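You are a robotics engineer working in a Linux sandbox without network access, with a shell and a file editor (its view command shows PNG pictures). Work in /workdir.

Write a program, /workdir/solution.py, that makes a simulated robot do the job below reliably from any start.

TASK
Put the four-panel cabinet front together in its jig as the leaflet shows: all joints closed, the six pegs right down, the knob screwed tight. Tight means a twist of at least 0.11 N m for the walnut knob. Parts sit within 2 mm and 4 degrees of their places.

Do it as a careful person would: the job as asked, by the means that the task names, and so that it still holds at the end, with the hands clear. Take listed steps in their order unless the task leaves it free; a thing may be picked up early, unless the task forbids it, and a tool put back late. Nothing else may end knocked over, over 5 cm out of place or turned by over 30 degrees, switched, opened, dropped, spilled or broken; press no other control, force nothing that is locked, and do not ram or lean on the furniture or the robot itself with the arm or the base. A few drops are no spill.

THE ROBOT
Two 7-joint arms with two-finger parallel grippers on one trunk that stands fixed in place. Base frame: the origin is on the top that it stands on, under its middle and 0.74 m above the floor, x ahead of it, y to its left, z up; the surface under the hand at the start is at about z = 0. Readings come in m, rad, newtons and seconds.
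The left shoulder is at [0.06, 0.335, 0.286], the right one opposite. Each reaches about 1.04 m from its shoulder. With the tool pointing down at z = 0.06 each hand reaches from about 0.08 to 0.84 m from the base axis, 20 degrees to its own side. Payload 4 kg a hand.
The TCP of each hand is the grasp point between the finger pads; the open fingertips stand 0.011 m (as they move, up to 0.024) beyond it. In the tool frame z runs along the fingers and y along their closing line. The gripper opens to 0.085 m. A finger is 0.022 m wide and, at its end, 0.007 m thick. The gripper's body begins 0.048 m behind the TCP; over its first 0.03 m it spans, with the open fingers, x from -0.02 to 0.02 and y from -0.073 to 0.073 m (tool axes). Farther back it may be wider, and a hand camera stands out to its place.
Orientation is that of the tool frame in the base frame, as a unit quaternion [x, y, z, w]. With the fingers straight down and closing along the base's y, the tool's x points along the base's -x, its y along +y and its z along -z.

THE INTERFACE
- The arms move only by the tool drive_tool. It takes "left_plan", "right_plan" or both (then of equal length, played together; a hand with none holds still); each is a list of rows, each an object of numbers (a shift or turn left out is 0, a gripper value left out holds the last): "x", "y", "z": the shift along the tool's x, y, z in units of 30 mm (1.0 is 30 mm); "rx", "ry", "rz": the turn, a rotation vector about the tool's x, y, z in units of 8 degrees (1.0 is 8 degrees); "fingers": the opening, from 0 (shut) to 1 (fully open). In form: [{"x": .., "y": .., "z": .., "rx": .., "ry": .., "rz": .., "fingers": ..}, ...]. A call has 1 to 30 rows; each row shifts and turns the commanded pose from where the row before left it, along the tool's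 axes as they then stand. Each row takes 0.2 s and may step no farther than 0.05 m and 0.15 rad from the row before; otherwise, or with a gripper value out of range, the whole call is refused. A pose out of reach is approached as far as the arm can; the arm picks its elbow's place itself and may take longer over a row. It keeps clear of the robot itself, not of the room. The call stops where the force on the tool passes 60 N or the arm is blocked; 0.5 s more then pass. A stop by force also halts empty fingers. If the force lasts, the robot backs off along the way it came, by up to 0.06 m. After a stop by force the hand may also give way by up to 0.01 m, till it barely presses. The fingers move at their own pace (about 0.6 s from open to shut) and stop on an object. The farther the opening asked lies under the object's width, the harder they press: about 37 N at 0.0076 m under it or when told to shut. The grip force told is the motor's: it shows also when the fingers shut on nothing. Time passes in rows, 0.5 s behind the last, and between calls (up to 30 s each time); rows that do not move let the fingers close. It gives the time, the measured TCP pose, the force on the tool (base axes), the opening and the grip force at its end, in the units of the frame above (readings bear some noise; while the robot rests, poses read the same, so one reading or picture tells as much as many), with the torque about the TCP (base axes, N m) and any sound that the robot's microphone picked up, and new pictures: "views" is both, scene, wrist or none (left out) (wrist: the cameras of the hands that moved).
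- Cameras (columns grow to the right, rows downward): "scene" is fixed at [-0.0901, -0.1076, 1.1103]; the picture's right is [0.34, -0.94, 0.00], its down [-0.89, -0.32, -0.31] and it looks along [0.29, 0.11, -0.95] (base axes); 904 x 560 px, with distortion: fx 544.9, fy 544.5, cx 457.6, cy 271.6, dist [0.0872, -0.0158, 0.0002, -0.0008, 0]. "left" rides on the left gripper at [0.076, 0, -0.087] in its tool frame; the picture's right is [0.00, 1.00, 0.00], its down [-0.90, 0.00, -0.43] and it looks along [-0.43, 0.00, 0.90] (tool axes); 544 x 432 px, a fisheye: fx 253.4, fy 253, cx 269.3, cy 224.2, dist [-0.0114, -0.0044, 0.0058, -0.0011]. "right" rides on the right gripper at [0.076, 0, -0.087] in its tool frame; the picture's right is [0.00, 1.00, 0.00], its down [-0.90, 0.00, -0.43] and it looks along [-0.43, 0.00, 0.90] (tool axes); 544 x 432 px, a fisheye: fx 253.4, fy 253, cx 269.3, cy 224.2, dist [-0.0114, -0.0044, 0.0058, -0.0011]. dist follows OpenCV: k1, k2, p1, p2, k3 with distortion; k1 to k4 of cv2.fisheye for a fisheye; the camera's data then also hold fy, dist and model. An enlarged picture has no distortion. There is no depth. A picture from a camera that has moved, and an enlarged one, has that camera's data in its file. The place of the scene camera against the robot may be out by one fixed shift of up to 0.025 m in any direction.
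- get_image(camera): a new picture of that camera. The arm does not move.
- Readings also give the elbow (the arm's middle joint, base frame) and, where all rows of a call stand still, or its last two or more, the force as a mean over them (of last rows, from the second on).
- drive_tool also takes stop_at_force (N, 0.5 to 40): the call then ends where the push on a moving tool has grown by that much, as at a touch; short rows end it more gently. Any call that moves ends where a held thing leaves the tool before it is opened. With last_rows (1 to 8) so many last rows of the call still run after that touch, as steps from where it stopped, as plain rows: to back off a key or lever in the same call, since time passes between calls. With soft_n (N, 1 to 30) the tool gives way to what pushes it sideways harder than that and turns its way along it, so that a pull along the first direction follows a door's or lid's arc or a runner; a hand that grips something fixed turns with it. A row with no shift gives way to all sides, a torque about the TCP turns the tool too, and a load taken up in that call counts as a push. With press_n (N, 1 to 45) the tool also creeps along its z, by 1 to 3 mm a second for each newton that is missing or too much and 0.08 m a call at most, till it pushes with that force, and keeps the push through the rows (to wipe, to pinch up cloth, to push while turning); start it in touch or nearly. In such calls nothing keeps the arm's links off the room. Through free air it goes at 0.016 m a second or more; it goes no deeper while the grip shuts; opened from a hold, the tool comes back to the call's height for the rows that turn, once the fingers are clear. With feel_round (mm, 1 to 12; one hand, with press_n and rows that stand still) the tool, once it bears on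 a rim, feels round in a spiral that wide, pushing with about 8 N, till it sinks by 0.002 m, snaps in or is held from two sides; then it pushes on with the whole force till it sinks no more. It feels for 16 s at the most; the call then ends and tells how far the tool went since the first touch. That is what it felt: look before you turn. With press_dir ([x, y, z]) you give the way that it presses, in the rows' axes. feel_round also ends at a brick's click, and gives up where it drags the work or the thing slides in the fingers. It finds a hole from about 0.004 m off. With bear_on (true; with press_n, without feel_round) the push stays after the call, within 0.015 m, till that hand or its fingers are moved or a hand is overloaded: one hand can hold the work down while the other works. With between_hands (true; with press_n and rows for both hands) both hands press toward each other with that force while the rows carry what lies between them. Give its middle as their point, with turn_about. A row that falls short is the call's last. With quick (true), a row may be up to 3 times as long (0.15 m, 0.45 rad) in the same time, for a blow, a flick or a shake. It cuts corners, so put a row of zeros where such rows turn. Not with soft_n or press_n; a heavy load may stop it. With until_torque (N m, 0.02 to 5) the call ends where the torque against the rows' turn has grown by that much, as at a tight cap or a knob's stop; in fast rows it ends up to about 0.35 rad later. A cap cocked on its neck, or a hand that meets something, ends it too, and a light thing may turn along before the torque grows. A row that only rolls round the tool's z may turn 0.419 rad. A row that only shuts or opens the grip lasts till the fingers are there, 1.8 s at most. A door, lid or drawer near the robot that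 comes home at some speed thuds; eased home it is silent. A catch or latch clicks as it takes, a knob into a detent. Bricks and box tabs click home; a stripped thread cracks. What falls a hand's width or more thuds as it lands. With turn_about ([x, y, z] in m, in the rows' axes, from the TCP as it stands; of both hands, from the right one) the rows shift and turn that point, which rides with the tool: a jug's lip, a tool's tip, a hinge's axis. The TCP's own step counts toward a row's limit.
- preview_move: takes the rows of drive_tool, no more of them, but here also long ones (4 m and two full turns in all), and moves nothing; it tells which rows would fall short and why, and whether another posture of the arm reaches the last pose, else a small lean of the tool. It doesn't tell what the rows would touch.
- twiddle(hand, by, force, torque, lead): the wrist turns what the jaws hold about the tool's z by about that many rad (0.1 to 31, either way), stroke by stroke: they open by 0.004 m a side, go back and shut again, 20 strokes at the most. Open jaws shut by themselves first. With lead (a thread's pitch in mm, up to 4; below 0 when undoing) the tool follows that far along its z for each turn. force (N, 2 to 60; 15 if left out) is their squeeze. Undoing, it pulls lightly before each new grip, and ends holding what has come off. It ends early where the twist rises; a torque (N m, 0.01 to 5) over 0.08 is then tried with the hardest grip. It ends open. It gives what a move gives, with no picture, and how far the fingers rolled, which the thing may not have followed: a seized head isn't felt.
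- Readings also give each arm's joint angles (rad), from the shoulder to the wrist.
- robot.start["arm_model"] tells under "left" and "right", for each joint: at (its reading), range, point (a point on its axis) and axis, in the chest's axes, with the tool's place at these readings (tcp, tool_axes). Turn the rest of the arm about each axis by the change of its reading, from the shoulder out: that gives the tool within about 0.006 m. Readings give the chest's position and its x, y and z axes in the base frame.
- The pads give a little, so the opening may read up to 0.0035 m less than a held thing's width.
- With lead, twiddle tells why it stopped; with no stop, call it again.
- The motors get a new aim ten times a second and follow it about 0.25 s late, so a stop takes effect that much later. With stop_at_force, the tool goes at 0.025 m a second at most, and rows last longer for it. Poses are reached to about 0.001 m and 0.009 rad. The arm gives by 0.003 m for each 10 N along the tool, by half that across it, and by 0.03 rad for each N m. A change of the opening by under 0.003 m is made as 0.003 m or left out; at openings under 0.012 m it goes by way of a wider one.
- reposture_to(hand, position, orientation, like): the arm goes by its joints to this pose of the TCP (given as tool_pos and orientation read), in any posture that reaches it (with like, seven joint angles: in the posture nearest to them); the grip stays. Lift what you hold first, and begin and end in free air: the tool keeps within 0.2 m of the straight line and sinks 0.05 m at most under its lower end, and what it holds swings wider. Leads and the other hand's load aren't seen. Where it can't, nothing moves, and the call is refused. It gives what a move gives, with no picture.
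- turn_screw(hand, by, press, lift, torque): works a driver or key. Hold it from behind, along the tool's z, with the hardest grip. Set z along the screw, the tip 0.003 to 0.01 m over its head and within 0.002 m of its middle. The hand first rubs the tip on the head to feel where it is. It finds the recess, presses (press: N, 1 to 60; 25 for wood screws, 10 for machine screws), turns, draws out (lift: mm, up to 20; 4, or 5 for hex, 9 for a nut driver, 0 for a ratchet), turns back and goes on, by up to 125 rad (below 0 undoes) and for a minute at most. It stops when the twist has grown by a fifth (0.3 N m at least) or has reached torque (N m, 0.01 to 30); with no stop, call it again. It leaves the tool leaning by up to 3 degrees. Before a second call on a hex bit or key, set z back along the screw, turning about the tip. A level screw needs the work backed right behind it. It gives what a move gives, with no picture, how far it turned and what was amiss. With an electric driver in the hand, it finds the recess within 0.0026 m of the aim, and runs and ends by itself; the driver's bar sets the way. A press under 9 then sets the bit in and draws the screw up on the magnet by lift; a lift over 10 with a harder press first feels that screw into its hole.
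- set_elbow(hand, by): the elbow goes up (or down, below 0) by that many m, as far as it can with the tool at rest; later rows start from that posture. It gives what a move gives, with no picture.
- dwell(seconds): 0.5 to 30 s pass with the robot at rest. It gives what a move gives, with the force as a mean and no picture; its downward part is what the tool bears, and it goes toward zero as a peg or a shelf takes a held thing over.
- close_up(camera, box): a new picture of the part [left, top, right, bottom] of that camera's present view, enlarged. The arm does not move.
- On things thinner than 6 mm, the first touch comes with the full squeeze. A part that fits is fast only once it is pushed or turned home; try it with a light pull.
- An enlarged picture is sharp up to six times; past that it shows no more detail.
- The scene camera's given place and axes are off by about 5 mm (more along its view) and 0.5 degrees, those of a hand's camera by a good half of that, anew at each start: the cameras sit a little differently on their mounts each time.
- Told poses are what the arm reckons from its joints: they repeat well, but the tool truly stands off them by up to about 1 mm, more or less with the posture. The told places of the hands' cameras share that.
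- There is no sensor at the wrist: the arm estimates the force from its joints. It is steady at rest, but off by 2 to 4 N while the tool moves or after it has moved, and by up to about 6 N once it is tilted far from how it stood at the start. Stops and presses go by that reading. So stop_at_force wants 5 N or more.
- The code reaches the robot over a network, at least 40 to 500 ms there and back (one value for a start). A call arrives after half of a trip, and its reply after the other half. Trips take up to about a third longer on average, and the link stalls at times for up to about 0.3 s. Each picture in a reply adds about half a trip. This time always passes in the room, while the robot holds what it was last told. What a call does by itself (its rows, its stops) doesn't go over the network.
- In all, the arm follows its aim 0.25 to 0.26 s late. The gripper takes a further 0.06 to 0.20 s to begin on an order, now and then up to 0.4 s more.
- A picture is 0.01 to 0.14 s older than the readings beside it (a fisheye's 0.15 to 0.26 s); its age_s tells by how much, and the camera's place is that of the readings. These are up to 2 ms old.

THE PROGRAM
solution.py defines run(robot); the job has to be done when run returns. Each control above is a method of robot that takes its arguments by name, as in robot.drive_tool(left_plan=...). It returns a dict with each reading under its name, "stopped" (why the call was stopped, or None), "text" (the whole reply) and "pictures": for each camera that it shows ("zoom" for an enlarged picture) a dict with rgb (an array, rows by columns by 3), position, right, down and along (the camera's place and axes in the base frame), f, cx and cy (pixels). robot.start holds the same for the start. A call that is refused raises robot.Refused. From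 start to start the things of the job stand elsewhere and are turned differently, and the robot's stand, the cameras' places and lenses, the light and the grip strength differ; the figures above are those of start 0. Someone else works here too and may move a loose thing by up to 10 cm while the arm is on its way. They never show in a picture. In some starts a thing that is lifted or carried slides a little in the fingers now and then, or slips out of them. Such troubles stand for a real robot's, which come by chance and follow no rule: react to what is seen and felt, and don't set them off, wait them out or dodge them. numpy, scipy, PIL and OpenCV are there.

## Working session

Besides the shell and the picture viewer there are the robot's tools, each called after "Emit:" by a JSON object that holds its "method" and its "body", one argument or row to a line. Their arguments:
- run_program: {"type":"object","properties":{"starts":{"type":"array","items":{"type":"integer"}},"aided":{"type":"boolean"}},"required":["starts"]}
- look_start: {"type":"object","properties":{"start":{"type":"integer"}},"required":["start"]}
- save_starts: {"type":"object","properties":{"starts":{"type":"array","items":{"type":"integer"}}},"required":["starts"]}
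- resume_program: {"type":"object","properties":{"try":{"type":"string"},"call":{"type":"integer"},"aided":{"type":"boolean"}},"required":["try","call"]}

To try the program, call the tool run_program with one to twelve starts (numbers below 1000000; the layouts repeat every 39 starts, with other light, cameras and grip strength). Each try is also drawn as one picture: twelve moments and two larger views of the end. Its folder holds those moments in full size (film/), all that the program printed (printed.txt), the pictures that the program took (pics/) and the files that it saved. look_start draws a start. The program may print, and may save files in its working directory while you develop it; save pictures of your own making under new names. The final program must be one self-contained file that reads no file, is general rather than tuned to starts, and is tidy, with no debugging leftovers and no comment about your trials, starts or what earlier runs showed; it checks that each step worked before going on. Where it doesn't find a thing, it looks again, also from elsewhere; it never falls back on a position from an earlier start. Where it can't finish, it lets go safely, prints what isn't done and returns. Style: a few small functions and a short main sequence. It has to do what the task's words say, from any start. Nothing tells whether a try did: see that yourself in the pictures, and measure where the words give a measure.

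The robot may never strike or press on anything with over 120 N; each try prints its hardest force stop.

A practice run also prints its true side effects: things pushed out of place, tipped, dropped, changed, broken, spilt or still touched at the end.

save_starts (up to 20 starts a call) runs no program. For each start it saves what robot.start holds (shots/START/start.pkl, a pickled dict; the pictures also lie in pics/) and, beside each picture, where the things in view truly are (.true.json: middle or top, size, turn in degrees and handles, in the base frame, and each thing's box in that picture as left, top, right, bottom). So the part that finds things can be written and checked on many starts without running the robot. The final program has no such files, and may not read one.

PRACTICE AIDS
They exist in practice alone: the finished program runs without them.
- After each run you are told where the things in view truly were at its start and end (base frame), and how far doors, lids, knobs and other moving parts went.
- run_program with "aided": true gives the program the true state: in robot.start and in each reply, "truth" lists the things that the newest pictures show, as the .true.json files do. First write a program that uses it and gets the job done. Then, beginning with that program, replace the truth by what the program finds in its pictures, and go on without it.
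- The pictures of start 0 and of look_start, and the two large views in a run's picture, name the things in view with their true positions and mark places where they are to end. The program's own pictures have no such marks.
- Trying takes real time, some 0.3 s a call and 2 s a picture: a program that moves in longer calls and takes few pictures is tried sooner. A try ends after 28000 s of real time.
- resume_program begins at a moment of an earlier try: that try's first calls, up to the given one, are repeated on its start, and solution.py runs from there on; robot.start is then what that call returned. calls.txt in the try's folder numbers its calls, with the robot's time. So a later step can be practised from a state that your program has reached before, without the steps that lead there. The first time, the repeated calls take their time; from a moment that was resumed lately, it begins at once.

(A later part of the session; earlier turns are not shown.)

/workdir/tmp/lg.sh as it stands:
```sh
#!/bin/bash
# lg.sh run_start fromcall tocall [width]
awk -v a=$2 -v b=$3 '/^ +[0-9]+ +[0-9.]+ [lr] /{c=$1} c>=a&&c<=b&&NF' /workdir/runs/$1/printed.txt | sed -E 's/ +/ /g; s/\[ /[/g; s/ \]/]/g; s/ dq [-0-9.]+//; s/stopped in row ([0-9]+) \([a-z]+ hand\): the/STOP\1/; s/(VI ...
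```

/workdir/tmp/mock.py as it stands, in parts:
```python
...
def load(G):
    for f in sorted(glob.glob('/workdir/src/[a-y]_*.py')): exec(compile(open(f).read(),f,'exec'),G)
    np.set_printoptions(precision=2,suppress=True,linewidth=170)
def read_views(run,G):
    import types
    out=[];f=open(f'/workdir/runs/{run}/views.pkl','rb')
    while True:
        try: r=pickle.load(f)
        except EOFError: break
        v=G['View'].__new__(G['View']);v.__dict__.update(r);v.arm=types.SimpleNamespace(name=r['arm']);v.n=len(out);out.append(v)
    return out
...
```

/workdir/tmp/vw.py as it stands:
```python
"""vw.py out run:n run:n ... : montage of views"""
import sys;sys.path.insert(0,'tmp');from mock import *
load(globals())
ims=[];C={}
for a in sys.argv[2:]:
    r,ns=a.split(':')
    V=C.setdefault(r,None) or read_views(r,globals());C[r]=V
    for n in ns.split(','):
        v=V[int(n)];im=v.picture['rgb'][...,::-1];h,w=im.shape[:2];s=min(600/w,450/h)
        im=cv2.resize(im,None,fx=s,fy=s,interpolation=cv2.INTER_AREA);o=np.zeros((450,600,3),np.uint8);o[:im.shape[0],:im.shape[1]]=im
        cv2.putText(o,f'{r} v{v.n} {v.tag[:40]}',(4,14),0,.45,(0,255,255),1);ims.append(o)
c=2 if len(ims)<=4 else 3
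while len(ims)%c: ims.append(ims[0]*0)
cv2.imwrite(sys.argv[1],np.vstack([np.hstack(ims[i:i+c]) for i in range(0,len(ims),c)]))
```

```bash
cd /workdir; python3 tmp/vw.py tmp/o.jpg 015_start40:39 015_start47:55 015_start50:40 015_start53:41 015_start56:66 015_start59:39 015_start62:70 015_start65:39 015_start68:80; tmp/lg.sh 014_start69 405 520 150 | grep -v '^ *[0-9]* [0-9.]* [lr] move' | tail -50
```

```text
FOUND [-3.1 -1.3 0.]
 415 811.0 r go lower_ont n 3 to [286.8 114.6 90.9] err [-0.26 -0.86 0.25] [2. 4. 0.] w 8.0 F [3.1 0.6 -0.4] 
 416 814.1 r feel lower_ont n19 to [286.8 114.6 63.9] err [0.44 0.14 18.85] [5. -1. -2.] w 8.0 F [2.3 0.7 0.1] STOP13 force on the tool change
PEG height 17.854850952868688
 TEXT 822.3 right joints allow a turn about the tool's z of: [3.84, -4.014] | the right tool went since the first touch: [-0.0064, -0.0005, -0.0067] |
 417 822.3 r set_peg drive_peg n 3 to [287.2 114.7 82.8] err [-6.6 -0.7 -6.8] [-9. 4. 0.] w 8.0 F [2. 0.7 0.4] stopped in row 3 (right hand): it sank 
PEG height 11.05485095286869
 418 824.7 r let_go set_peg n 4 to [280.8 114.3 176.] err [0.52 -0.08 0.1] [-0. -0. -3.] w 85.2 F [0.7 2.2 -1.4] 
 VIEW 78 press_down
 421 827.1 r come_down press_dow n 2 to [286.8 114.6 123.6] err [-0.06 -0.16 0.27] [4. -2. 4.] w 0.0 F [1.6 1.5 -1.6] 
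 422 828.9 r feel come_down n 6 to [286.8 114.6 97.6] err [0.14 0.04 -0.23] [1. -2. -4.] w 0.0 F [1. 0.8 0.4] 
 423 831.5 r feel press_dow n17 to [286.8 114.6 65.6] err [1.94 2.94 26.07] [10. -6. -4.] w 0.0 F [2.1 0.1 2.4] STOP10 force on the tool change
TOP peg 12.071826799728044
 424 833.5 r let_go press_dow n 4 to [288.3 116.7 191.7] err [-0.78 -0.05 -0.99] [2. 4. 0.] w 85.2 F [0.9 0.4 -1.4] 
 426 836.6 r come_down push_home n 2 to [251. -0.3 65.1] err [-0.46 -0.35 -1.23] [-6. 3. 1.] w 0.0 F [2.3 0.7 -1.6] 
 427 838.4 r feel come_down n 6 to [251. -0.3 39.1] err [-0.26 -0.35 -0.93] [-4. 1. 1.] w 0.0 F [2.4 1.2 -0.9] 
 428 840.5 r feel push_home n 7 to [270.8 0.1 39.1] err [-14.66 0.07 -0.53] [-1. 7. 1.] w 0.0 F [-0.9 1.3 -1.2] STOP7 force on the tool changed
PUSH knob stile reached 1.16
 429 842.2 r push_home close_up_ n 5 to [286.9 -0.3 139.1] err [-1.22 -1.18 1.07] [2. -13. -1.] w 85.2 F [0. 0.2 -0.6] 
 VIEW 79 short_of_home
REAR knob stile 33.7 3.9 34
 TRUE knob stile [0.285, 0.001, 0.026] 90.0 x-home 1.3
a peg did not go right down; trying again
 VIEW 80 press_down
 433 846.3 r come_down press_dow n 2 to [286.8 114.6 123.6] err [0.14 -0.26 0.17] [0. -4. 0.] w 0.0 F [1.2 1.4 -1.8] 
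 434 848.1 r feel come_down n 6 to [286.8 114.6 97.6] err [-0.36 0.34 0.07] [0. -4. 0.] w 0.0 F [1.1 1.1 -1.2] 
 435 851.8 r feel press_dow n16 to [286.8 114.6 65.6] err [-0.66 0.04 0.87] [0. -4. 0.] w 0.0 F [-0.2 1.5 1.2] 
TOP peg -13.12817320027196
 436 853.7 r let_go press_dow n 4 to [286.8 114.6 165.6] err [-0.76 -0.06 0.77] [4. 0. 0.] w 85.2 F [1. 0.4 -1.1] 
the peg does not stand in its place; trying again
 VIEW 81 look_at
 VIEW 82 look_at
 MEASURE v82 peg False moved [0. 0.] 0.0 jig [122.78 -414.31] 80.3 | draw peg off [-0.19 -22.17] -167.0 z [0.008, 0.05] tilt 5
 MEASURE v82 peg False moved [0. 0.] 0.0 jig [128.69 -379.81] 80.3 | draw peg off [5.88 12.3] -167.0 z [0.008, 0.05] tilt 5
 MEASURE v82 peg False moved [0. 0.] 0.0 jig [134.59 -345.32] 80.3 | draw peg off [11.96 46.77] -167.0 z [0.008, 0.05] tilt 5
 MEASURE v82 peg False moved [0. 0.] 0.0 jig [140.5 -310.82] 80.3 | draw peg off [18.04 81.23] -167.0 z [0.008, 0.05] tilt 5
 MEASURE v82 peg True moved [2.61 11.93] 0.0 jig [148.96 -264.38] 80.3 | draw peg off [26.73 127.63] -167.0 z [0.008, 0.05] tilt 5
 MEASURE v82 peg False moved [0. 0.] 0.0 jig [152.31 -241.82] 80.3 | draw peg off [46.19 -128.83] 179.0 z [0.014, 0.056] tilt 0
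 VIEW 83 check_place
 MEASURE v83 fallen peg False moved [0. 0.] 0.0 jig [136.28 -73.07] 96.3 | draw peg off [31. 40.] -165.0 z [0.014, 0.056] tilt 0
the fallen peg is not where it was thought to be; trying again
 VIEW 84 look_at
 VIEW 85 check_place
 MEASURE v85 fallen peg False moved [0. 0.] 0.0 jig [-46.72 -73.98] 84.3 | draw peg off [-152. 40.] -177.0 z [0.014, 0.056] tilt 0
the fallen peg is not where it was thought to be; trying again
 VIEW 86 look_at
 VIEW 87 check_place
 MEASURE v87 fallen peg False moved [0. 0.] 0.0 jig [133.48 -115.08] 96.3 | draw peg off [28. -2.] -165.0 z [0.014, 0.056] tilt 0
Not done, because the fallen peg is not where it was thought to be. Not fitted: knob, peg, fallen peg, fallen peg.
END clock 874.0 calls 450 cpu 31.492464568
```

View /workdir/tmp/o.jpg

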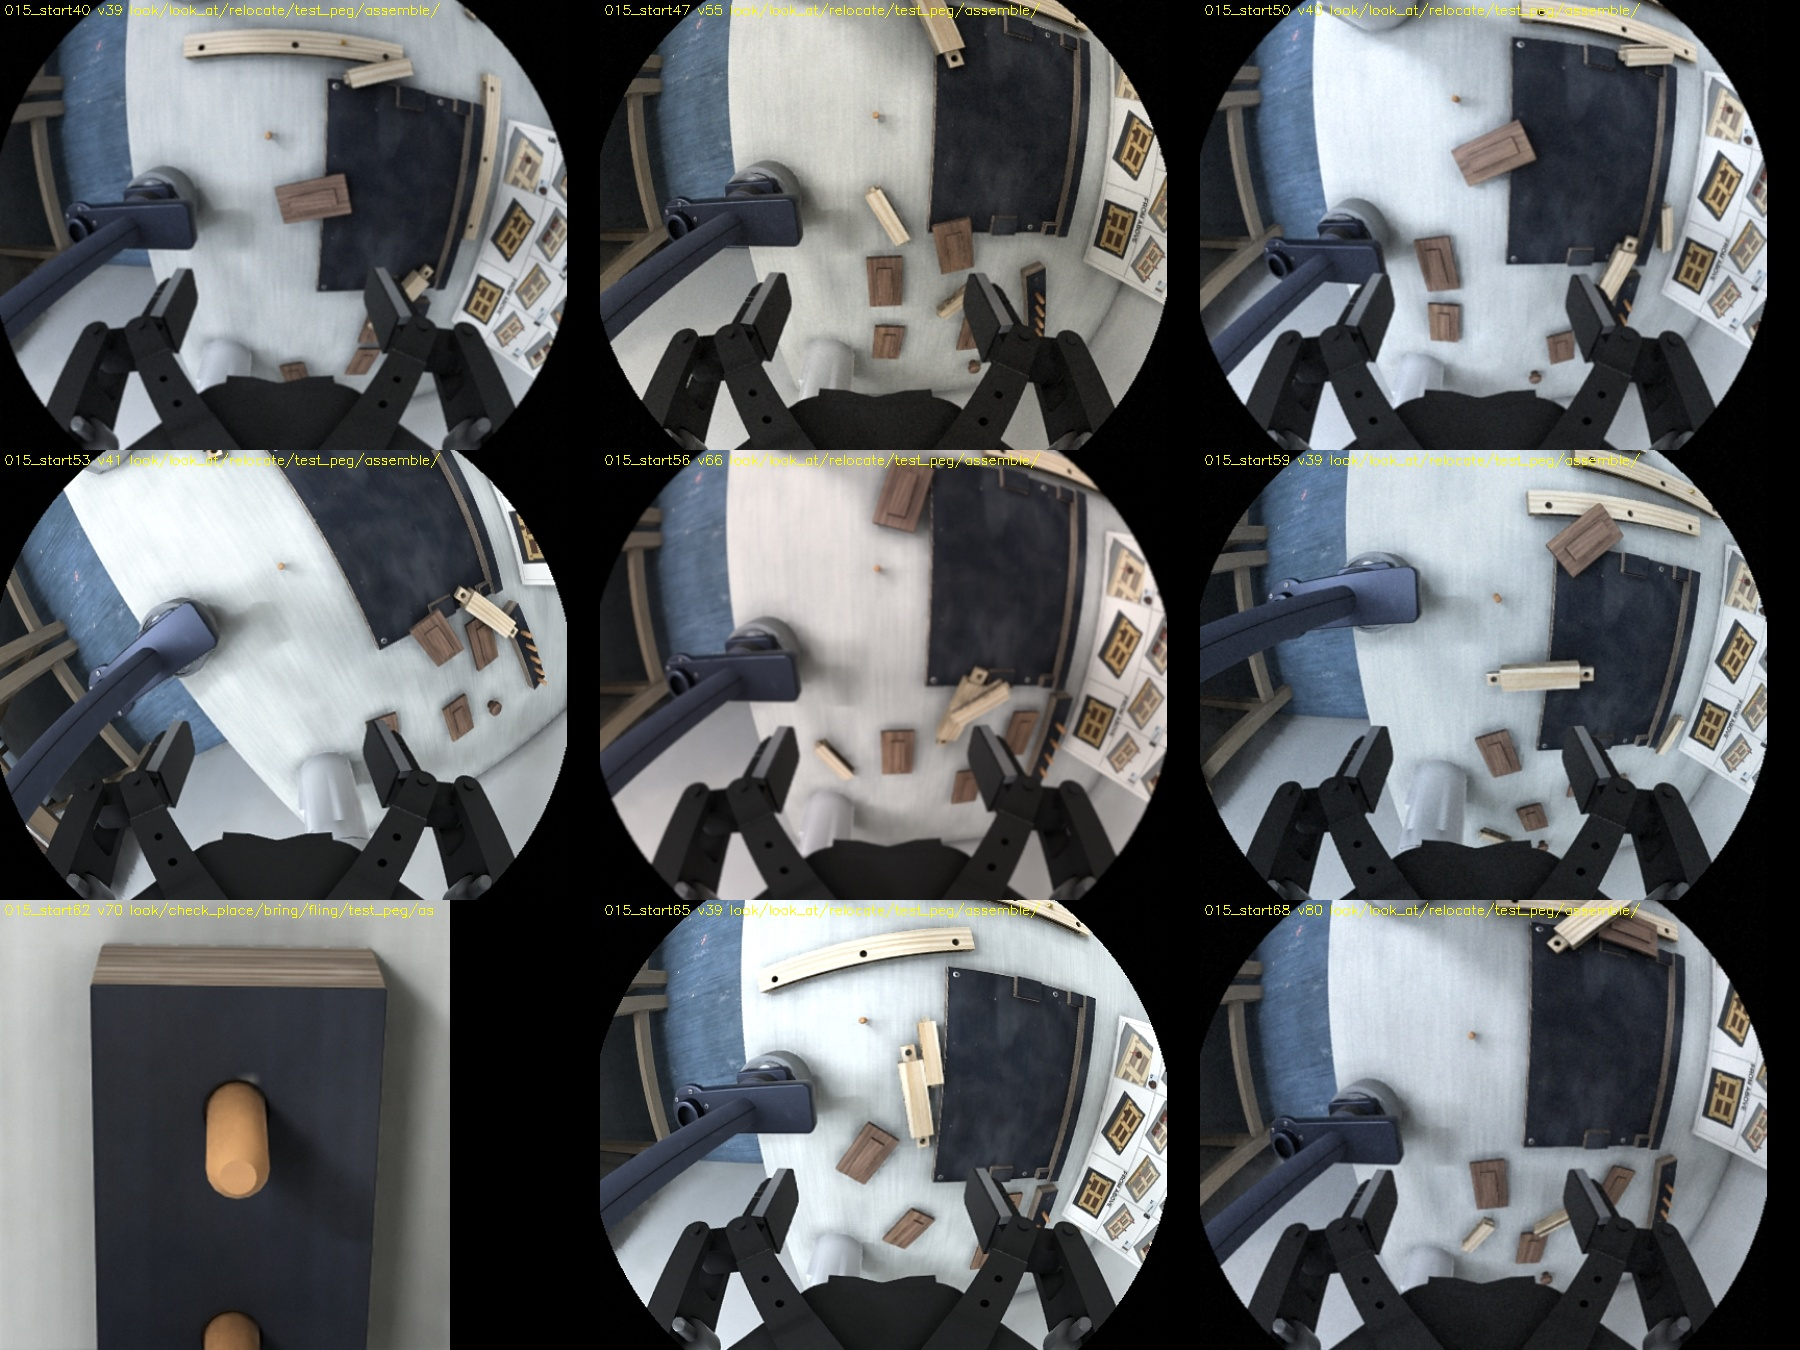

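```bash
cd /workdir; cat > tmp/t27.py <<'E'
import sys;sys.path.insert(0,'tmp');from mock import *
load(globals())
ims=[]
for r,n in [('015_start40',39),('015_start47',55),('015_start50',40),('015_start53',41),('015_start56',66),('015_start59',39),('015_start65',39),('015_start68',80),('014_start69',81),('014_start69',84),('014_start69',86),('014_start69',82)]:
    v=read_views(r,globals())[n]
    im=np.log(v.picture['rgb'].astype(np.float32)+6);w=cv2.GaussianBlur(im[...,0]-im[...,2]-v.tint,(0,0),.8)
    o=v.picture['rgb'][...,::-1].copy()//2
    o[w>.45]=(255,0,0);o[w>.55]=(0,255,0);o[w>.65]=(0,255,255);o[w>.75]=(0,0,255)
    ims.append(cv2.resize(o,(544,432)))
cv2.imwrite('tmp/o.png',np.vstack([np.hstack(ims[i:i+3]) for i in range(0,12,3)]))
E
python3 tmp/t27.py
```

```text
(no output)
```

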